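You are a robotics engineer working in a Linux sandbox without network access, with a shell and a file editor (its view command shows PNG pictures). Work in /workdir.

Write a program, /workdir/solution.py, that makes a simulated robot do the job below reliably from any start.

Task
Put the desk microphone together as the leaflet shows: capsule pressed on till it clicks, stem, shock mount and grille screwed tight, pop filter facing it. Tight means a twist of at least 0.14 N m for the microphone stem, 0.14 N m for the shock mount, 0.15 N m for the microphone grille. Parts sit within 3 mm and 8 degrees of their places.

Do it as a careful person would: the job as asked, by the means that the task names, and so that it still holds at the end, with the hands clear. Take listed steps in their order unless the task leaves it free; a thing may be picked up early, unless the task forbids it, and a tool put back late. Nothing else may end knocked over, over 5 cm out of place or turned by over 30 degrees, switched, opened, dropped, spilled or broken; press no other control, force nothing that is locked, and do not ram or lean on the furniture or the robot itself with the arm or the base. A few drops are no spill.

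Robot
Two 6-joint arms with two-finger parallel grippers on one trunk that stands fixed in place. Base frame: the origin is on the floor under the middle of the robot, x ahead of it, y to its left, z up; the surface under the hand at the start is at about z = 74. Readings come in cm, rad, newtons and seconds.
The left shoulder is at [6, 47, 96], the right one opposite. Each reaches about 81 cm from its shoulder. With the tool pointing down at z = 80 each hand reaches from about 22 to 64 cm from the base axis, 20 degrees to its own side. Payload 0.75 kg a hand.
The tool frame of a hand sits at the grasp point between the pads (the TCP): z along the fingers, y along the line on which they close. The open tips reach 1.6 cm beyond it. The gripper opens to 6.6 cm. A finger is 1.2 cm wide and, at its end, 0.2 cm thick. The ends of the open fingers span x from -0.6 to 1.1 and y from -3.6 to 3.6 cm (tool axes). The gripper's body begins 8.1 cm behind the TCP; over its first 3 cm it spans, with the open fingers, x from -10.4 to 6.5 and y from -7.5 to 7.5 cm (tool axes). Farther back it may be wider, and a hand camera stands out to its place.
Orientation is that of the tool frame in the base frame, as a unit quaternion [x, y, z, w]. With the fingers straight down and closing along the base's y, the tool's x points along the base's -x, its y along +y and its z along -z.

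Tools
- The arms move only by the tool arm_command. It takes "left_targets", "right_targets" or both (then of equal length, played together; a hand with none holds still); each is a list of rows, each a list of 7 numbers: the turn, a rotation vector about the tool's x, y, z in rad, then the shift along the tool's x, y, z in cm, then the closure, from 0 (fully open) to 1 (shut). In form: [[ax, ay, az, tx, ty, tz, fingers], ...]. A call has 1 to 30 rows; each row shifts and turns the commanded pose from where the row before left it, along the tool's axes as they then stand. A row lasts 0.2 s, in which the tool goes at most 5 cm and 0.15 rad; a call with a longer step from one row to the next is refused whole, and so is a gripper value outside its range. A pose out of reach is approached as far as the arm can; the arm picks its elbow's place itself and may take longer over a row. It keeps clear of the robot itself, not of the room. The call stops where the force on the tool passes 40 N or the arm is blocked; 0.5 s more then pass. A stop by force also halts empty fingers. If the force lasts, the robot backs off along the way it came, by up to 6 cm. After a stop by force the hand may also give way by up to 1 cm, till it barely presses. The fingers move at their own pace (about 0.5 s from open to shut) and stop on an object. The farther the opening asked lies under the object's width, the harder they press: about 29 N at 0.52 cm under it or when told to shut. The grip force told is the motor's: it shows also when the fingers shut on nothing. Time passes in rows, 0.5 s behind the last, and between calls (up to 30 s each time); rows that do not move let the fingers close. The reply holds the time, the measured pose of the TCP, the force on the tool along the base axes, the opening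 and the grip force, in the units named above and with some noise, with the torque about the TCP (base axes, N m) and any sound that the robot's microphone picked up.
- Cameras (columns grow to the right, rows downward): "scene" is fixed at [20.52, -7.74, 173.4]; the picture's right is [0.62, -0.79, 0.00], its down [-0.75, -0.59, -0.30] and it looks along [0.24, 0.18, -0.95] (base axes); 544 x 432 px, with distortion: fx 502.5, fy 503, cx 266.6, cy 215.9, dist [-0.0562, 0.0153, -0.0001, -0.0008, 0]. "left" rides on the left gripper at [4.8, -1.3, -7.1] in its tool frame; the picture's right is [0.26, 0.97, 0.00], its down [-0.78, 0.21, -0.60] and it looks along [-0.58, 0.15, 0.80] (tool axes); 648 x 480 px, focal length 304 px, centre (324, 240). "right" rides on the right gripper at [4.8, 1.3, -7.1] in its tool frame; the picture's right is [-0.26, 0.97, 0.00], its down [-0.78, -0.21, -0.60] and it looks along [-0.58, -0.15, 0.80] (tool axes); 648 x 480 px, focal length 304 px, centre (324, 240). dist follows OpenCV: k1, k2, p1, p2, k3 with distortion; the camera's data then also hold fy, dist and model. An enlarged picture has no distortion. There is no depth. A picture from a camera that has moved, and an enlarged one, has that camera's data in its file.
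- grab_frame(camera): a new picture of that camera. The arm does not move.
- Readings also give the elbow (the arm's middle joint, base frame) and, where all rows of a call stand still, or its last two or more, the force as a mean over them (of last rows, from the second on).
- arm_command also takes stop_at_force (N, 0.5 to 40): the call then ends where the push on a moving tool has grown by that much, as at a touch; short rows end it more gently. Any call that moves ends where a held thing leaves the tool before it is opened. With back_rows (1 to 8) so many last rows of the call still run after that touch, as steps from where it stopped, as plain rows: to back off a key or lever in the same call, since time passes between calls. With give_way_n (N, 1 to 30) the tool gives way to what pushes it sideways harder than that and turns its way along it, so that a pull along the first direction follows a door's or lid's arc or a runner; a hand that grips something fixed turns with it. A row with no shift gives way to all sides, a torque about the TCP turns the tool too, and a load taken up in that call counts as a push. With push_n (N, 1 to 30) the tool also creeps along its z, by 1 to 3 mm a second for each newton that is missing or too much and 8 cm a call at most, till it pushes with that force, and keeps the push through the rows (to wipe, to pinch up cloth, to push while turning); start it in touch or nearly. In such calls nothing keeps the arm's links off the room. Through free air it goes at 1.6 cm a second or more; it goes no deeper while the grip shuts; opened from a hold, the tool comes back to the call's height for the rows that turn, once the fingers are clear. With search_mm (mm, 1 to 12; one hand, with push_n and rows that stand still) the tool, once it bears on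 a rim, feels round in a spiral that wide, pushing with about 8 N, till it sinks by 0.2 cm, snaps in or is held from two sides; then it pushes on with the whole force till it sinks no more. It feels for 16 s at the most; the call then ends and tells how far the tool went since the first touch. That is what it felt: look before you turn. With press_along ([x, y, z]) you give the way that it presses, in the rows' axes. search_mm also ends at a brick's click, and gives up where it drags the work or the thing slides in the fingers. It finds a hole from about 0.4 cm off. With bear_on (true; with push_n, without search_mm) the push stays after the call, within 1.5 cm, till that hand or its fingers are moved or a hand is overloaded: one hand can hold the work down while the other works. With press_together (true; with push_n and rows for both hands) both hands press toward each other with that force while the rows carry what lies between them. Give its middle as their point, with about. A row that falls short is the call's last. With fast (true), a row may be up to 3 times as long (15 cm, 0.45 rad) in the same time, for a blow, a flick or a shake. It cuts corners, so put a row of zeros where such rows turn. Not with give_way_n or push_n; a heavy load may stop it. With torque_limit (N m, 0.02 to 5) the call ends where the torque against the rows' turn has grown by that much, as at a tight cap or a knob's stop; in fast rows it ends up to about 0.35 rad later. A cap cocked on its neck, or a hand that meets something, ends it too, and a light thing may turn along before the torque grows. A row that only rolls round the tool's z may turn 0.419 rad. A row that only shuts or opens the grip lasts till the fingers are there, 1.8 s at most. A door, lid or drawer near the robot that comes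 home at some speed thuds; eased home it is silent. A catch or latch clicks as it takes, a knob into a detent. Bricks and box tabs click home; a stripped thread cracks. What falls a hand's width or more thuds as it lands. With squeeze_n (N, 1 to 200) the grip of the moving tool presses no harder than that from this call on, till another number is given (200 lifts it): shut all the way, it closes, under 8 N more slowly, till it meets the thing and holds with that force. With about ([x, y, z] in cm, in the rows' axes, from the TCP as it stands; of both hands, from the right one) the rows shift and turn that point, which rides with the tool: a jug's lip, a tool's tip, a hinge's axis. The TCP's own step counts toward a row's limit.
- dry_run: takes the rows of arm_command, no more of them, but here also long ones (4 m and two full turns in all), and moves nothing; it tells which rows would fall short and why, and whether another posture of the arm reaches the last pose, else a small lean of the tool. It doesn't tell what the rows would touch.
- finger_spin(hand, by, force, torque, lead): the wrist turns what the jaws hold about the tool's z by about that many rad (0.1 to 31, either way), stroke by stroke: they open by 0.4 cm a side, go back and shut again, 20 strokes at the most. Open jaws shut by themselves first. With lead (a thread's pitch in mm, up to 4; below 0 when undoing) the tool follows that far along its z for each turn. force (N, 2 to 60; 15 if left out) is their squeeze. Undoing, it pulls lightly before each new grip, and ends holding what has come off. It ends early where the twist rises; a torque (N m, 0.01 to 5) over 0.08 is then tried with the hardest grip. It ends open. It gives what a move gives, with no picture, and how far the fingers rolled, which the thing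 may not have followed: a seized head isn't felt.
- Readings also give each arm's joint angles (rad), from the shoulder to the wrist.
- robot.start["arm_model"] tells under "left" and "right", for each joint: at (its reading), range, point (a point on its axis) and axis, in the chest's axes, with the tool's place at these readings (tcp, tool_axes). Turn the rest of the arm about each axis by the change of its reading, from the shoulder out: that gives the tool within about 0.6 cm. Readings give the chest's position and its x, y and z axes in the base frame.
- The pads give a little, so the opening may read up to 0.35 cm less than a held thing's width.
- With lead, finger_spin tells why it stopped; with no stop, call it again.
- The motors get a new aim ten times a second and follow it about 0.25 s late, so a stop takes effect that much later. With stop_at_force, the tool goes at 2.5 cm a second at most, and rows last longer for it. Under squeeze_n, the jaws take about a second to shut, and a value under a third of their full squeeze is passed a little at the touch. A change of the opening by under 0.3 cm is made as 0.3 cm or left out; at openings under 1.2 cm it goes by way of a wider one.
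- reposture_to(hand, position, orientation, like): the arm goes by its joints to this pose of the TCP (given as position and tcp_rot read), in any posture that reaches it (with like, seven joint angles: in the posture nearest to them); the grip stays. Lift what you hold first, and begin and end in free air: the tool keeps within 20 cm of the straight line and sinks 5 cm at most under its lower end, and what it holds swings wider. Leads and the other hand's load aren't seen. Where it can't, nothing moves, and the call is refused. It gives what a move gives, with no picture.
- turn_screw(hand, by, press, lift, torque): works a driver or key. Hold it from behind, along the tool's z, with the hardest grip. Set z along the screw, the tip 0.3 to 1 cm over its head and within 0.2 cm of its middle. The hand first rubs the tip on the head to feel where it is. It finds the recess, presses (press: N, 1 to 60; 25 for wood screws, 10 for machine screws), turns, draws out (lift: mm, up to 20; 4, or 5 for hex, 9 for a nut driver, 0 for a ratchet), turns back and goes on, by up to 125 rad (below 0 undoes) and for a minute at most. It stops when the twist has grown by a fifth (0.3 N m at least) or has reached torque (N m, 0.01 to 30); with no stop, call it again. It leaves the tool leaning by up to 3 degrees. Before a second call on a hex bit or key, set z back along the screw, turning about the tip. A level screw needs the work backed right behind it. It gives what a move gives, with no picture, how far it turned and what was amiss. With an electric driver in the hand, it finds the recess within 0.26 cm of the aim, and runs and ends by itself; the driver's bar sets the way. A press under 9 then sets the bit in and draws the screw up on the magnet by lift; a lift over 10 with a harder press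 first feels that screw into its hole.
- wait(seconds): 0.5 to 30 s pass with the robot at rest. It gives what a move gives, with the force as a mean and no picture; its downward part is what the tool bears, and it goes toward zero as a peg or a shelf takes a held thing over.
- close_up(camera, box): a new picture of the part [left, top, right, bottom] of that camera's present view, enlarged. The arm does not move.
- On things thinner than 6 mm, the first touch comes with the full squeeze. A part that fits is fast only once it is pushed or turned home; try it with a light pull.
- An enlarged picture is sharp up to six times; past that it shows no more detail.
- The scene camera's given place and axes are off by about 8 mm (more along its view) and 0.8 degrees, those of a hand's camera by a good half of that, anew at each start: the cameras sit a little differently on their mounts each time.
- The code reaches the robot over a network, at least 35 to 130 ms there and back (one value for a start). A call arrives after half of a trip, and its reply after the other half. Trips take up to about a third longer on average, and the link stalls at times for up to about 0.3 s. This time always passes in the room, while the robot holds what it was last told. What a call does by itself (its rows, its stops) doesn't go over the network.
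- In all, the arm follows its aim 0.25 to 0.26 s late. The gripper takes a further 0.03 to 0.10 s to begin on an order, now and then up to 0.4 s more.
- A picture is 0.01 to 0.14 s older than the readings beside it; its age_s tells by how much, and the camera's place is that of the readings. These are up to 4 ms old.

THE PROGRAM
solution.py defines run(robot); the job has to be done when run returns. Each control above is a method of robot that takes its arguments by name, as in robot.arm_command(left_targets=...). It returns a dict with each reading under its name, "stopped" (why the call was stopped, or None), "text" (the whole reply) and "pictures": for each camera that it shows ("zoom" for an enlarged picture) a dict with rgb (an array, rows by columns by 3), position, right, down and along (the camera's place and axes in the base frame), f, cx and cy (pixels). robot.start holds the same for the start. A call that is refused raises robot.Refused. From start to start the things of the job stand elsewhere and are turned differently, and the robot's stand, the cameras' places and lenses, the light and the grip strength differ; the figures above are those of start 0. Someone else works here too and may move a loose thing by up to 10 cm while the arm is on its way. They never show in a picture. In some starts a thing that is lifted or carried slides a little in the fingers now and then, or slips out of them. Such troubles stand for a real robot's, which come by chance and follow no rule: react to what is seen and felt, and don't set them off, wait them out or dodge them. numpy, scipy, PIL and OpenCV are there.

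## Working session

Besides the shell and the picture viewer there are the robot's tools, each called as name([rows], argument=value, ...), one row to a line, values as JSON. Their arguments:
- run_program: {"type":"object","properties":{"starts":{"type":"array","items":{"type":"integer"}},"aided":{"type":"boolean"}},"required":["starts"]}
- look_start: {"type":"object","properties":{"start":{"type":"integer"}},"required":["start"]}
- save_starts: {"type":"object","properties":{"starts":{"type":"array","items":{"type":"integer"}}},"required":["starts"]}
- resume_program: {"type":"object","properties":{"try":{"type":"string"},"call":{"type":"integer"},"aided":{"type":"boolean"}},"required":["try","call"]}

Start 0 reads:
time: 0.0
left_position: [36.25, 26.8, 99.5]
left_tcp_rot: [0.002, 1.0, 0.004, -0.006]
left_force: [0.7, 1.2, -0.3]
left_wrist_torque: [0.01, 0.01, 0.01]
left_finger_gap: 6.6
left_gripper_force: 0.0
left_joint angles: [0.588, 0.045, 0.0, 1.733, 0.0, 1.377, 0.585]
left_elbow: [12.1, 42.89, 125.7]
right_position: [27.7, -8.09, 106.42]
right_tcp_rot: [-0.003, 1.0, -0.007, -0.004]
right_force: [0.1, 0.1, -0.6]
right_wrist_torque: [0.0, 0.01, 0.02]
right_finger_gap: 6.6
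right_gripper_force: 0.0
right_joint angles: [1.063, 0.321, 0.0, 1.122, 0.0, 1.714, 1.058]
right_elbow: [13.4, -33.8, 122.61]
chest position: [-0.01, -0.02, 96.0]
chest axes: [[1.0, 0.0, 0.0], [0.0, 1.0, 0.0], [0.0, 0.0, 1.0]]
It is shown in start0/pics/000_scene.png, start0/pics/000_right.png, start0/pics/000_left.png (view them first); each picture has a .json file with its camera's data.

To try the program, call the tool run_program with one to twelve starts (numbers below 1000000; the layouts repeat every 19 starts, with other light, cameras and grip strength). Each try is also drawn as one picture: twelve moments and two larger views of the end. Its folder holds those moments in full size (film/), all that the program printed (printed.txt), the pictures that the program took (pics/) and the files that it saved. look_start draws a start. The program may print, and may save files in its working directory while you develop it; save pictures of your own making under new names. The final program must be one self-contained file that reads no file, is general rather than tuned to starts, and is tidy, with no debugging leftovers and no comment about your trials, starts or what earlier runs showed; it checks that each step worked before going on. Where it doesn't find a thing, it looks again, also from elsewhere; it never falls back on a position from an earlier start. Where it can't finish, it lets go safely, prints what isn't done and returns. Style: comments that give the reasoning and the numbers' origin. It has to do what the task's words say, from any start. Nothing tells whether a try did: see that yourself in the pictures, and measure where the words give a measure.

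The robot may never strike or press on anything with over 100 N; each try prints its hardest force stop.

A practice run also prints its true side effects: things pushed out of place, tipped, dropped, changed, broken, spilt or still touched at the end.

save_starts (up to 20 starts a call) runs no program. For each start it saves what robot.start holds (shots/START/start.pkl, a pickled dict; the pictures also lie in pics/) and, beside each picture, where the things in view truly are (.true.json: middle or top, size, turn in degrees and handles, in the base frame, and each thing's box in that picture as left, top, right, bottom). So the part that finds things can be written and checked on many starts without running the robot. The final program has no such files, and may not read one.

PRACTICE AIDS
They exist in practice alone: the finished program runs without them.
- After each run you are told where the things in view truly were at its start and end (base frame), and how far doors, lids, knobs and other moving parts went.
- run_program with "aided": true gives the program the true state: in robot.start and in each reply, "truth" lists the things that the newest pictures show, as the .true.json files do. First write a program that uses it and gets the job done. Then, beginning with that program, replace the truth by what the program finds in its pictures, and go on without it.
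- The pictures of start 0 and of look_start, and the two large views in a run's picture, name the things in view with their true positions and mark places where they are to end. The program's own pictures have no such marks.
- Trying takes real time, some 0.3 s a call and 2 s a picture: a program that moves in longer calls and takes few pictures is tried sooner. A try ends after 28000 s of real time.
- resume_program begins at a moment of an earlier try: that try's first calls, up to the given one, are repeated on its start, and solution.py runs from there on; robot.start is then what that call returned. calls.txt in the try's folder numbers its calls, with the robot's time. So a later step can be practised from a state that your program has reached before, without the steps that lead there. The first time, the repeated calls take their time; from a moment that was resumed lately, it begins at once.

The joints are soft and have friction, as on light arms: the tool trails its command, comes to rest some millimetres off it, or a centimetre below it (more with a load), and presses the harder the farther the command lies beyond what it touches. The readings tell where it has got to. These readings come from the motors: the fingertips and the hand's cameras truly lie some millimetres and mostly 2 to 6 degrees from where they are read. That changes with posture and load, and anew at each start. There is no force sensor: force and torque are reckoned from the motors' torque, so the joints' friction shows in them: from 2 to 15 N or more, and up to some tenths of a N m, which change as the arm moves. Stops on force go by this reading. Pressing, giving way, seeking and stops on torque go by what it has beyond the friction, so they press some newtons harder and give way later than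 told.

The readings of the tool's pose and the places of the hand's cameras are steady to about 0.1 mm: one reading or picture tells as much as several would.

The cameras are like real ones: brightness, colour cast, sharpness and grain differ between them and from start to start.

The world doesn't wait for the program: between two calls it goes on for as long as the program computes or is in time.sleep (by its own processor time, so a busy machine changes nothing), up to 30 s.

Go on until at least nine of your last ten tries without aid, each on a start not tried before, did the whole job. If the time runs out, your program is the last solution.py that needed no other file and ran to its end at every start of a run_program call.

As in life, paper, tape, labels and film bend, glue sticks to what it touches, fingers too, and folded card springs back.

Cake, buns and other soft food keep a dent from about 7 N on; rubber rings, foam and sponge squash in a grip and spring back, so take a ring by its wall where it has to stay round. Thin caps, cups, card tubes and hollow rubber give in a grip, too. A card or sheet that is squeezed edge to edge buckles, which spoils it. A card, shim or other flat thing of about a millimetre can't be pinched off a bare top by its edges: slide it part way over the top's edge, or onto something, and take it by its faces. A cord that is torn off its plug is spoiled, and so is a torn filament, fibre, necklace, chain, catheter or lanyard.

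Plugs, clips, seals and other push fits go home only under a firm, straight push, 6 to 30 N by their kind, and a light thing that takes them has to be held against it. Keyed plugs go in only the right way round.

```bash
cd /workdir; ls -laR . | head -50; cat start0/pics/*.json; nproc; free -g; python3 -V
```

```text
.:
total 16
drwxr-xr-x  4 agent agent 4096 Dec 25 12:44 .
drwxr-xr-x 22 root  root  4096 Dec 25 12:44 ..
drwxr-xr-x  2 agent agent 4096 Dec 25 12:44 pics
drwxr-xr-x  3 agent agent 4096 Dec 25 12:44 start0

./pics:
total 8
drwxr-xr-x 2 agent agent 4096 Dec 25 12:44 .
drwxr-xr-x 4 agent agent 4096 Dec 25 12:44 ..

./start0:
total 12
drwxr-xr-x 3 agent agent 4096 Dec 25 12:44 .
drwxr-xr-x 4 agent agent 4096 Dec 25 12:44 ..
drwxr-xr-x 2 agent agent 4096 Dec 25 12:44 pics

./start0/pics:
total 1092
drwxr-xr-x 2 agent agent   4096 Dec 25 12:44 .
drwxr-xr-x 3 agent agent   4096 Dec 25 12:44 ..
-rw-r--r-- 1 agent agent    193 Jan  1  1970 000_left.json
-rw-r--r-- 1 agent agent 396374 Jan  1  1970 000_left.png
-rw-r--r-- 1 agent agent    196 Jan  1  1970 000_right.json
-rw-r--r-- 1 agent agent 353086 Jan  1  1970 000_right.png
-rw-r--r-- 1 agent agent    274 Jan  1  1970 000_scene.json
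-rw-r--r-- 1 agent agent 343191 Jan  1  1970 000_scene.png
{"position": [31.48, 25.47, 106.64], "right": [-0.2538, 0.9672, 0.01], "down": [0.7835, 0.1995, 0.5885], "along": [0.5672, 0.1573, -0.8084], "f": 304.0, "cx": 324.0, "cy": 240.0, "age_s": 0.04}{"position": [22.96, -6.71, 113.46], "right": [0.2507, 0.968, -0.0171], "down": [0.7808, -0.1917, 0.5947], "along": [0.5724, -0.1625, -0.8038], "f": 304.0, "cx": 324.0, "cy": 240.0, "age_s": 0.03}{"position": [20.52, -7.74, 173.4], "right": [0.6159, -0.7878, 0.0], "down": [-0.7514, -0.5875, -0.3004], "along": [0.2367, 0.185, -0.9538], "f": 502.5, "cx": 266.6, "cy": 215.9, "fy": 503.0, "dist": [-0.0562, 0.0153, -0.0001, -0.0008, 0], "model": "radial", "age_s": 0.018}2
               total        used        free      shared  buff/cache   available
Mem:               3           0           3           0           0           3
Swap:              0           0           0
Python 3.13.15
```

View /workdir/start0/pics/000_scene.png

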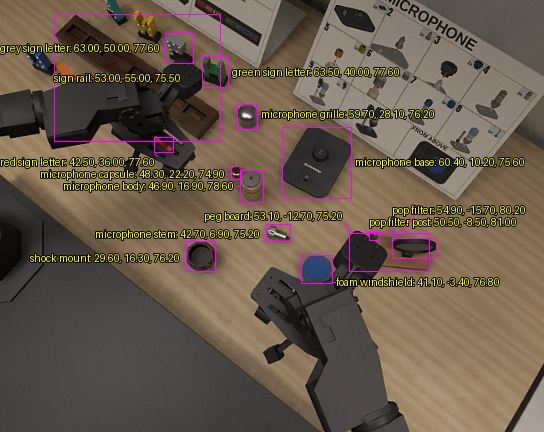

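View /workdir/start0/pics/000_right.png

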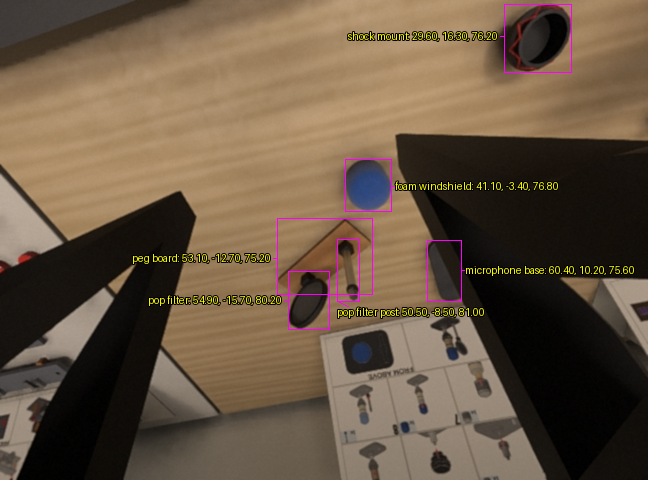

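View /workdir/start0/pics/000_left.png

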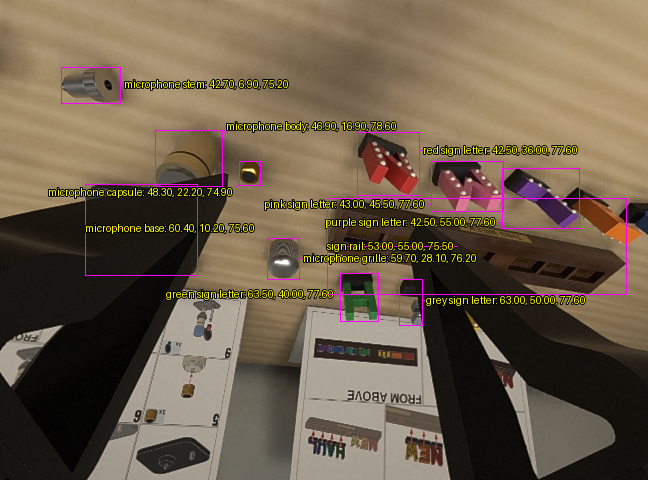

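save_starts(starts=[0,1,2,3,4,5,6,7,8,9,10,11,12,13,14,15,16,17,18])

```text
shots/0: start.pkl, pics/000_scene.true.json, pics/000_right.true.json, pics/000_left.true.json
shots/1: start.pkl, pics/000_scene.true.json, pics/000_right.true.json, pics/000_left.true.json
shots/2: start.pkl, pics/000_scene.true.json, pics/000_right.true.json, pics/000_left.true.json
shots/3: start.pkl, pics/000_scene.true.json, pics/000_right.true.json, pics/000_left.true.json
shots/4: start.pkl, pics/000_scene.true.json, pics/000_right.true.json, pics/000_left.true.json
shots/5: start.pkl, pics/000_scene.true.json, pics/000_right.true.json, pics/000_left.true.json
shots/6: start.pkl, pics/000_scene.true.json, pics/000_right.true.json, pics/000_left.true.json
shots/7: start.pkl, pics/000_scene.true.json, pics/000_right.true.json, pics/000_left.true.json
shots/8: start.pkl, pics/000_scene.true.json, pics/000_right.true.json, pics/000_left.true.json
shots/9: start.pkl, pics/000_scene.true.json, pics/000_right.true.json, pics/000_left.true.json
shots/10: start.pkl, pics/000_scene.true.json, pics/000_right.true.json, pics/000_left.true.json
shots/11: start.pkl, pics/000_scene.true.json, pics/000_right.true.json, pics/000_left.true.json
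shots/12: start.pkl, pics/000_scene.true.json, pics/000_right.true.json, pics/000_left.true.json
shots/13: start.pkl, pics/000_scene.true.json, pics/000_right.true.json, pics/000_left.true.json
shots/14: start.pkl, pics/000_scene.true.json, pics/000_right.true.json, pics/000_left.true.json
shots/15: start.pkl, pics/000_scene.true.json, pics/000_right.true.json, pics/000_left.true.json
shots/16: start.pkl, pics/000_scene.true.json, pics/000_right.true.json, pics/000_left.true.json
shots/17: start.pkl, pics/000_scene.true.json, pics/000_right.true.json, pics/000_left.true.json
shots/18: start.pkl, pics/000_scene.true.json, pics/000_right.true.json, pics/000_left.true.json
```

```bash
cd /workdir; cat > solution.py <<'E'
import numpy as np
def run(robot):
    print(robot.start.keys())
    for k,v in robot.start.items():
        if k!='pictures': print(k, v)
    r=robot.close_up(camera='scene', box=[300,0,544,200])
    print(r['text'])
    for b in ([320,0,430,90],[400,20,510,110],[300,60,410,150],[380,90,490,200],[430,40,544,140],[270,115,370,205],[220,95,290,215],[175,215,300,285],[340,215,450,290]):
        r=robot.close_up(camera='scene', box=b)
    print({k:(v if k!='rgb' else v.shape) for k,v in r['pictures']['zoom'].items()})
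E
```

```text
(no output)
```

run_program(starts=[0], aided=true)

```text
start 0: the program ran to its end; ended at 1 s after 10 calls; force stops 0; side effects: none; picture: runs/002_start0/film.png
truly, at the start (base frame, cm): microphone base middle [60.4, 10.2, 75.6], turned -82.0 degrees; microphone body middle [46.9, 16.9, 78.6], turned 103.0 degrees; foam windshield middle [41.1, -3.4, 76.8], turned -8.0 degrees; pop filter post middle [50.5, -8.5, 81.0], turned -59.0 degrees; pop filter middle [54.9, -15.7, 80.2], turned -59.0 degrees; microphone stem middle [42.7, 6.9, 75.2], turned -72.0 degrees; shock mount middle [29.6, 16.3, 76.2], turned -41.0 degrees; microphone capsule middle [48.3, 22.2, 74.9], turned 168.0 degrees; microphone grille middle [59.7, 28.1, 76.2], turned -130.0 degrees; red sign letter middle [42.5, 36.0, 77.6], turned -98.0 degrees; pink sign letter middle [43.0, 45.5, 77.6], turned -75.0 degrees; purple sign letter middle [42.5, 55.0, 77.6], turned -102.0 degrees; green sign letter middle [63.5, 40.0, 77.6], turned 105.0 degrees; sign rail middle [53.0, 55.0, 75.5], turned -90.0 degrees; peg board middle [53.1, -12.7, 75.2], turned -59.0 degrees; grey sign letter middle [63.0, 50.0, 77.6], turned -85.0 degrees
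truly, at the end (base frame, cm): microphone base middle [60.4, 10.2, 75.6], turned -82.0 degrees; microphone body middle [46.9, 16.9, 78.6], turned 103.0 degrees; foam windshield middle [41.1, -3.4, 76.8], turned -8.0 degrees; pop filter post middle [50.5, -8.5, 81.0], turned -59.0 degrees; pop filter middle [54.9, -15.7, 80.2], turned -59.0 degrees; microphone stem middle [42.7, 6.9, 75.2], turned -72.0 degrees; shock mount middle [29.6, 16.3, 76.2], turned -41.0 degrees; microphone capsule middle [48.3, 22.2, 74.9], turned 168.0 degrees; microphone grille middle [59.7, 28.1, 76.2], turned -130.0 degrees; red sign letter middle [42.5, 36.0, 77.6], turned -98.0 degrees; pink sign letter middle [43.0, 45.5, 77.6], turned -75.0 degrees; purple sign letter middle [42.5, 55.0, 77.6], turned -102.0 degrees; green sign letter middle [63.5, 40.0, 77.6], turned 105.0 degrees; sign rail middle [53.0, 55.0, 75.5], turned -90.0 degrees; peg board middle [53.1, -12.7, 75.2], turned -59.0 degrees; grey sign letter middle [63.0, 50.0, 77.6], turned -85.0 degrees
z': [74.0, 81.2]}, {'name': 'purple sign letter', 'centre': [42.5, 55.0, 77.6], 'size': [4.8, 2.4, 7.2], 'yaw': -102.0, 'tilt': 0, 'foot_top_z': [74.0, 81.2]}, {'name': 'green sign letter', 'centre': [63.5, 40.0, 77.6], 'size': [4.8, 2.4, 7.2], 'yaw': 105.0, 'tilt': 0, 'foot_top_z': [74.0, 81.2]}, {'name': 'sign rail', 'centre': [53.0, 55.0, 75.5], 'size': [43.0, 7.0, 3.0], 'yaw': -90.0, 'tilt': 0, 'foot_top_z': [74.0, 77.0]}, {'name': 'peg board', 'centre': [53.1, -12.7, 75.2], 'size': [16.0, 6.0, 2.5], 'yaw': -59.0, 'tilt': 0, 'foot_top_z': [74.0, 76.5]}, {'name': 'grey sign letter', 'centre': [63.0, 50.0, 77.6], 'size': [4.8, 2.4, 7.2], 'yaw': -85.0, 'tilt': 0, 'foot_top_z': [74.0, 81.2]}]
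arm_model {'left': {'at': [0.58835, 0.04625, 0.0, 1.73364, 0.00052, 1.37706, 0.58486], 'range': [[-3.05433, 3.05433], [-1.81514, 1.22173], [0.0, 0.0], [0.03491, 3.10669], [-3.05433, 3.05433], [-1.8326, 2.19911], [-3.05433, 3.05433]], 'point': [[6.0, 47.0, -4.8], [6.0, 47.0, 0.0], [6.0, 47.0, 0.0], [12.1, 42.93, 29.69], [28.37, 32.07, 25.54], [36.51, 26.64, 23.47], [36.37, 26.73, 12.99]], 'axis': [[0.0, 0.0, -1.0], [0.5551, 0.8318, 0.0], [0.0, 0.0, 0.0], [0.5551, 0.8318, 0.0], [-0.8137, 0.543, 0.2075], [0.555, 0.8319, -0.0005], [0.0131, -0.0081, 0.9999]], 'slides': [False, False, False, False, False, False, False], 'tcp': [36.26, 26.8, 3.5], 'tool_axes': [[-0.9999, 0.0026, 0.0123], [0.0027, 1.0, 0.0081], [-0.0123, 0.0081, -0.9999]]}, 'right': {'at': [1.06273, 0.32097, 0.0, 1.12277, -0.00035, 1.71461, 1.05715], 'range': [[-3.05433, 3.05433], [-1.81514, 1.22173], [0.0, 0.0], [0.03491, 3.10669], [-3.05433, 3.05433], [-1.8326, 2.19911], [-3.05433, 3.05433]], 'point': [[6.0, -47.0, -4.81], [6.0, -47.0, 0.0], [6.0, -47.0, 0.0], [13.36, -33.79, 26.59], [23.01, -16.46, 29.12], [27.83, -7.79, 30.39], [27.75, -7.95, 19.92]], 'axis': [[0.0, 0.0, 1.0], [-0.8736, 0.4866, 0.0], [0.0, 0.0, 0.0], [-0.8736, 0.4866, 0.0], [0.4826, 0.8666, 0.1267], [-0.8736, 0.4866, -0.0004], [-0.0077, -0.0148, -0.9999]], 'slides': [False, False, False, False, False, False, False], 'tcp': [27.69, -8.09, 10.42], 'tool_axes': [[-1.0, -0.0047, 0.007], [-0.0048, 0.9999, -0.0147], [-0.0069, -0.0148, -0.9999]]}}
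2.12 times; it has an f, cx and cy of its own
{'position': array([ 20.52,  -7.74, 173.4 ]), 'right': array([ 0.6159, -0.7878,  0.    ]), 'down': array([-0.7514, -0.5875, -0.3004]), 'along': array([ 0.2367,  0.185 , -0.9538]), 'f': 2447.8, 'cx': -358.3, 'cy': 37.8, 'age_s': 0.042, 'rgb': (435, 544, 3)}
```

```bash
cd /workdir; ls -R runs/002_start0; cat runs/002_start0/calls.txt; head -c 5000 runs/002_start0/printed.txt; echo; cat shots/0/pics/000_scene.true.json
```

```text
runs/002_start0:
calls.txt
film
film.png
pics
printed.txt
solution.py

runs/002_start0/film:
00_0s.png
01_0s.png
02_0s.png
03_0s.png
04_0s.png
05_0s.png
06_1s.png
07_1s.png
08_1s.png
09_1s.png
10_1s.png
11_1s.png

runs/002_start0/pics:
000_left.json
000_left.png
000_right.json
000_right.png
000_scene.json
000_scene.png
001_zoom.json
001_zoom.png
002_zoom.json
002_zoom.png
003_zoom.json
003_zoom.png
004_zoom.json
004_zoom.png
005_zoom.json
005_zoom.png
006_zoom.json
006_zoom.png
007_zoom.json
007_zoom.png
008_zoom.json
008_zoom.png
009_zoom.json
009_zoom.png
010_zoom.json
010_zoom.png
1 0.1 s close_up
2 0.1 s close_up
3 0.2 s close_up
4 0.2 s close_up
5 0.3 s close_up
6 0.3 s close_up
7 0.4 s close_up
8 0.4 s close_up
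9 0.5 s close_up
10 0.6 s close_up
dict_keys(['stopped', 'text', 'time', 'left_position', 'left_tcp_rot', 'left_force', 'left_wrist_torque', 'left_finger_gap', 'left_gripper_force', 'left_joint angles', 'left_elbow', 'right_position', 'right_tcp_rot', 'right_force', 'right_wrist_torque', 'right_finger_gap', 'right_gripper_force', 'right_joint angles', 'right_elbow', 'chest position', 'chest axes', 'truth', 'pictures', 'arm_model'])
stopped None
text time: 0.0
left_position: [36.25, 26.8, 99.5]
left_tcp_rot: [0.002, 1.0, 0.004, -0.006]
left_force: [0.7, 1.2, -0.3]
left_wrist_torque: [0.01, 0.01, 0.01]
left_finger_gap: 6.6
left_gripper_force: 0.0
left_joint angles: [0.588, 0.045, 0.0, 1.733, 0.0, 1.377, 0.585]
left_elbow: [12.1, 42.89, 125.7]
right_position: [27.7, -8.09, 106.42]
right_tcp_rot: [-0.003, 1.0, -0.007, -0.004]
right_force: [0.1, 0.1, -0.6]
right_wrist_torque: [0.0, 0.01, 0.02]
right_finger_gap: 6.6
right_gripper_force: 0.0
right_joint angles: [1.063, 0.321, 0.0, 1.122, 0.0, 1.714, 1.058]
right_elbow: [13.4, -33.8, 122.61]
chest position: [-0.01, -0.02, 96.0]
chest axes: [[1.0, 0.0, 0.0], [0.0, 1.0, 0.0], [0.0, 0.0, 1.0]]
time 0.0
left_position [36.25, 26.8, 99.5]
left_tcp_rot [0.002, 1.0, 0.004, -0.006]
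left_force [0.7, 1.2, -0.3]
left_wrist_torque [0.01, 0.01, 0.01]
left_finger_gap 6.6
left_gripper_force 0.0
left_joint angles [0.588, 0.045, 0.0, 1.733, 0.0, 1.377, 0.585]
left_elbow [12.1, 42.89, 125.7]
right_position [27.7, -8.09, 106.42]
right_tcp_rot [-0.003, 1.0, -0.007, -0.004]
right_force [0.1, 0.1, -0.6]
right_wrist_torque [0.0, 0.01, 0.02]
right_finger_gap 6.6
right_gripper_force 0.0
right_joint angles [1.063, 0.321, 0.0, 1.122, 0.0, 1.714, 1.058]
right_elbow [13.4, -33.8, 122.61]
chest position [-0.01, -0.02, 96.0]
chest axes [[1.0, 0.0, 0.0], [0.0, 1.0, 0.0], [0.0, 0.0, 1.0]]
truth [{'name': 'microphone base', 'centre': [60.4, 10.2, 75.6], 'size': [11.0, 14.3, 3.2], 'yaw': -82.0, 'tilt': 0, 'foot_top_z': [74.0, 77.2]}, {'name': 'microphone body', 'centre': [46.9, 16.9, 78.6], 'size': [4.2, 4.2, 9.2], 'yaw': 103.0, 'tilt': 0, 'foot_top_z': [74.0, 83.1]}, {'name': 'foam windshield', 'centre': [41.1, -3.4, 76.8], 'size': [5.7, 5.7, 5.6], 'yaw': -8.0, 'tilt': 0, 'foot_top_z': [74.0, 79.6]}, {'name': 'pop filter post', 'centre': [50.5, -8.5, 81.0], 'size': [1.8, 1.8, 11.7], 'yaw': -59.0, 'tilt': 0, 'foot_top_z': [75.2, 86.9]}, {'name': 'pop filter', 'centre': [54.9, -15.7, 80.2], 'size': [8.0, 1.8, 10.0], 'yaw': -59.0, 'tilt': 0, 'foot_top_z': [75.2, 85.2]}, {'name': 'microphone stem', 'centre': [42.7, 6.9, 75.2], 'size': [2.7, 2.7, 4.6], 'yaw': -72.0, 'tilt': 100, 'foot_top_z': [73.4, 76.9]}, {'name': 'shock mount', 'centre': [29.6, 16.3, 76.2], 'size': [5.8, 5.8, 4.4], 'yaw': -41.0, 'tilt': 0, 'foot_top_z': [74.0, 78.4]}, {'name': 'microphone capsule', 'centre': [48.3, 22.2, 74.9], 'size': [2.1, 2.1, 1.8], 'yaw': 168.0, 'tilt': 0, 'foot_top_z': [74.0, 75.8]}, {'name': 'microphone grille', 'centre': [59.7, 28.1, 76.2], 'size': [4.2, 4.2, 4.4], 'yaw': -130.0, 'tilt':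 0, 'foot_top_z': [74.0, 78.4]}, {'name': 'red sign letter', 'centre': [42.5, 36.0, 77.6], 'size': [4.8, 2.4, 7.2], 'yaw': -98.0, 'tilt': 0, 'foot_top_z': [74.0, 81.2]}, {'name': 'pink sign letter', 'centre': [43.0, 45.5, 77.6], 'size': [4.8, 2.4, 7.2], 'yaw': -75.0, 'tilt': 0, 'foot_top_z': [74.0, 81.2]}, {'name': 'purple sign letter', 'centre': [42.5, 55.0, 77.6], 'size': [4.8, 2.4, 7.2], 'yaw': -102.0, 'tilt': 0, 'foot_top_z': [74.0, 81.2]}, {'name': 'green sign letter', 'centre': [63.5, 40.0, 77.6], 'size': [4.8, 2.4, 7.2], 'yaw': 105.0, 'tilt': 0, 'foot_top_z': [74.0, 81.2]}, {'name': 'sign rail', 'centre': [53.0, 55.0, 75.5], 'size': [43.0, 7.0, 3.0], 'yaw': -90.0, 'tilt': 0, 'foot_top_z': [74.0, 77.0]}, {'name': 'peg board', 'centre': [53.1, -12.7, 75.2], 'size': [16.0, 6.0, 2.5], 'yaw': -59.0, 'tilt': 0, 'foot_top_z': [74.0, 76.5]}, {'name': 'grey sign letter', 'centre': [63.0, 50.0, 77.6], 'size': [4.8, 2.4, 7.2], 'yaw': -85.0, 'tilt': 0, 'foot_top_z': [74.0, 81.2]}]
arm_model {'left': {'at': [0.58835, 0.04625, 0.0, 1.73364, 0.00052, 1.37706, 0.58486], 'range': [[-3.05433, 3.05433], [-1.81514, 1.22173], [0.0, 0.0], [0.03491, 3.10669], [-3.05433, 3.05433], [-1.8326, 2.19911], [-3.05433, 3.05433]], 'point': [[6.0, 47.0, -4.8], [6.0, 47.0, 0.0], [6.0, 47.0, 0.0], [12.1, 42.93, 29.69], [28.37, 32.07, 25.54], [36.51, 26.64, 23.47], [36.37, 26.73, 12.99]], 'axis': [[0.0, 0.0, -1.0], [0.5551, 0.8318, 0.0], [0.0, 0.0, 0.0], [0.5551, 0.8318, 0.0], [-0.8137, 0.543, 0.2075], [0.555, 0.8319, -0.0005], [0.0131, -0.0081, 0.9999]], 'slides': [False, False, False, False, False, False, False], 'tcp': [36.26, 26.8, 3.5], 'tool_axes': [[-0.9999, 0.0026, 0.0123], [0.0027, 1.0, 0.0081], [-0.0123, 0.0081, -0.9999]]}, 'right': {'at': [1.06273, 0.32097, 0.0, 1.12277, -0.00035, 1.71461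, 1.05715], 'range': [[-3.05433, 3.05433], [-1.81514, 1.22173], [0.0, 0.0], [0.03491, 3.10669], [-3.05433, 3.05433], [-1.8326, 2.19911], [-3.05433, 3.05433]], 'point': [[6.0, -47.0, -4.81], [6.0, -
{"time_s": 0.0, "things": [{"name": "microphone base", "centre": [60.4, 10.2, 75.6], "size": [11.0, 14.3, 3.2], "yaw": -82.0, "tilt": 0, "foot_top_z": [74.0, 77.2], "box": [282, 127, 351, 198]}, {"name": "microphone body", "centre": [46.9, 16.9, 78.6], "size": [4.2, 4.2, 9.2], "yaw": 103.0, "tilt": 0, "foot_top_z": [74.0, 83.1], "box": [240, 170, 263, 202]}, {"name": "foam windshield", "centre": [41.1, -3.4, 76.8], "size": [5.7, 5.7, 5.6], "yaw": -8.0, "tilt": 0, "foot_top_z": [74.0, 79.6], "box": [301, 255, 332, 283]}, {"name": "pop filter post", "centre": [50.5, -8.5, 81.0], "size": [1.8, 1.8, 11.7], "yaw": -59.0, "tilt": 0, "foot_top_z": [75.2, 86.9], "box": [369, 232, 378, 240]}, {"name": "pop filter", "centre": [54.9, -15.7, 80.2], "size": [8.0, 1.8, 10.0], "yaw": -59.0, "tilt": 0, "foot_top_z": [75.2, 85.2], "box": [392, 238, 436, 258]}, {"name": "microphone stem", "centre": [42.7, 6.9, 75.2], "size": [2.7, 2.7, 4.6], "yaw": -72.0, "tilt": 100, "foot_top_z": [73.4, 76.9], "box": [266, 224, 290, 241]}, {"name": "shock mount", "centre": [29.6, 16.3, 76.2], "size": [5.8, 5.8, 4.4], "yaw": -41.0, "tilt": 0, "foot_top_z": [74.0, 78.4], "box": [186, 241, 215, 271]}, {"name": "microphone capsule", "centre": [48.3, 22.2, 74.9], "size": [2.1, 2.1, 1.8], "yaw": 168.0, "tilt": 0, "foot_top_z": [74.0, 75.8], "box": [231, 166, 241, 179]}, {"name": "microphone grille", "centre": [59.7, 28.1, 76.2], "size": [4.2, 4.2, 4.4], "yaw": -130.0, "tilt": 0, "foot_top_z": [74.0, 78.4], "box": [237, 104, 257, 129]}, {"name": "red sign letter", "centre": [42.5, 36.0, 77.6], "size": [4.8, 2.4, 7.2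], "yaw": -98.0, "tilt": 0, "foot_top_z": [74.0, 81.2], "box": [154, 137, 173, 152]}, {"name": "pink sign letter", "centre": [43.0, 45.5, 77.6], "size": [4.8, 2.4, 7.2], "yaw": -75.0, "tilt": 0, "foot_top_z": [74.0, 81.2]}, {"name": "purple sign letter", "centre": [42.5, 55.0, 77.6], "size": [4.8, 2.4, 7.2], "yaw": -102.0, "tilt": 0, "foot_top_z": [74.0, 81.2]}, {"name": "green sign letter", "centre": [63.5, 40.0, 77.6], "size": [4.8, 2.4, 7.2], "yaw": 105.0, "tilt": 0, "foot_top_z": [74.0, 81.2], "box": [202, 56, 228, 87]}, {"name": "sign rail", "centre": [53.0, 55.0, 75.5], "size": [43.0, 7.0, 3.0], "yaw": -90.0, "tilt": 0, "foot_top_z": [74.0, 77.0], "box": [54, 14, 220, 141]}, {"name": "peg board", "centre": [53.1, -12.7, 75.2], "size": [16.0, 6.0, 2.5], "yaw": -59.0, "tilt": 0, "foot_top_z": [74.0, 76.5], "box": [349, 233, 429, 271]}, {"name": "grey sign letter", "centre": [63.0, 50.0, 77.6], "size": [4.8, 2.4, 7.2], "yaw": -85.0, "tilt": 0, "foot_top_z": [74.0, 81.2], "box": [165, 33, 193, 63]}]}
```

View /workdir/runs/002_start0/pics/001_zoom.png

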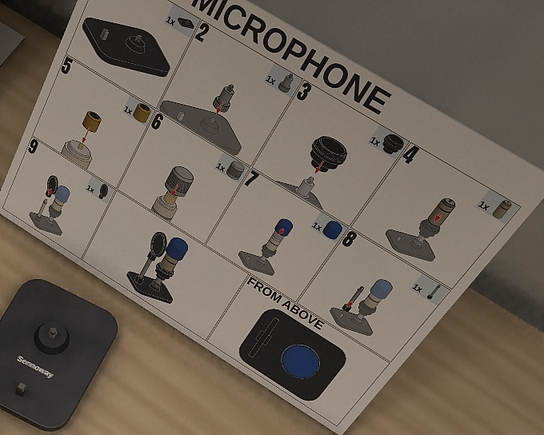

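```bash
cd /workdir; mkdir -p tmp; cat > mont.py <<'E'
import sys
from PIL import Image
def mont(files,out,cols=3,w=None):
    ims=[Image.open(f).convert('RGB') if isinstance(f,str) else Image.fromarray(f) for f in files]
    if w: ims=[i.resize((w,int(i.height*w/i.width)),Image.LANCZOS) for i in ims]
    W=max(i.width for i in ims);H=max(i.height for i in ims)
    rows=(len(ims)+cols-1)//cols
    M=Image.new('RGB',(W*cols,H*rows))
    for k,i in enumerate(ims): M.paste(i,(k%cols*W,k//cols*H))
    M.save(out)
if __name__=='__main__':
    mont(sys.argv[4:],sys.argv[1],int(sys.argv[2]),int(sys.argv[3]))
E
python3 mont.py tmp/a.png 3 0 runs/002_start0/pics/00[2-6]_zoom.png; python3 mont.py tmp/b.png 2 0 runs/002_start0/pics/00[7-9]_zoom.png runs/002_start0/pics/010_zoom.png
```

```text
(no output)
```

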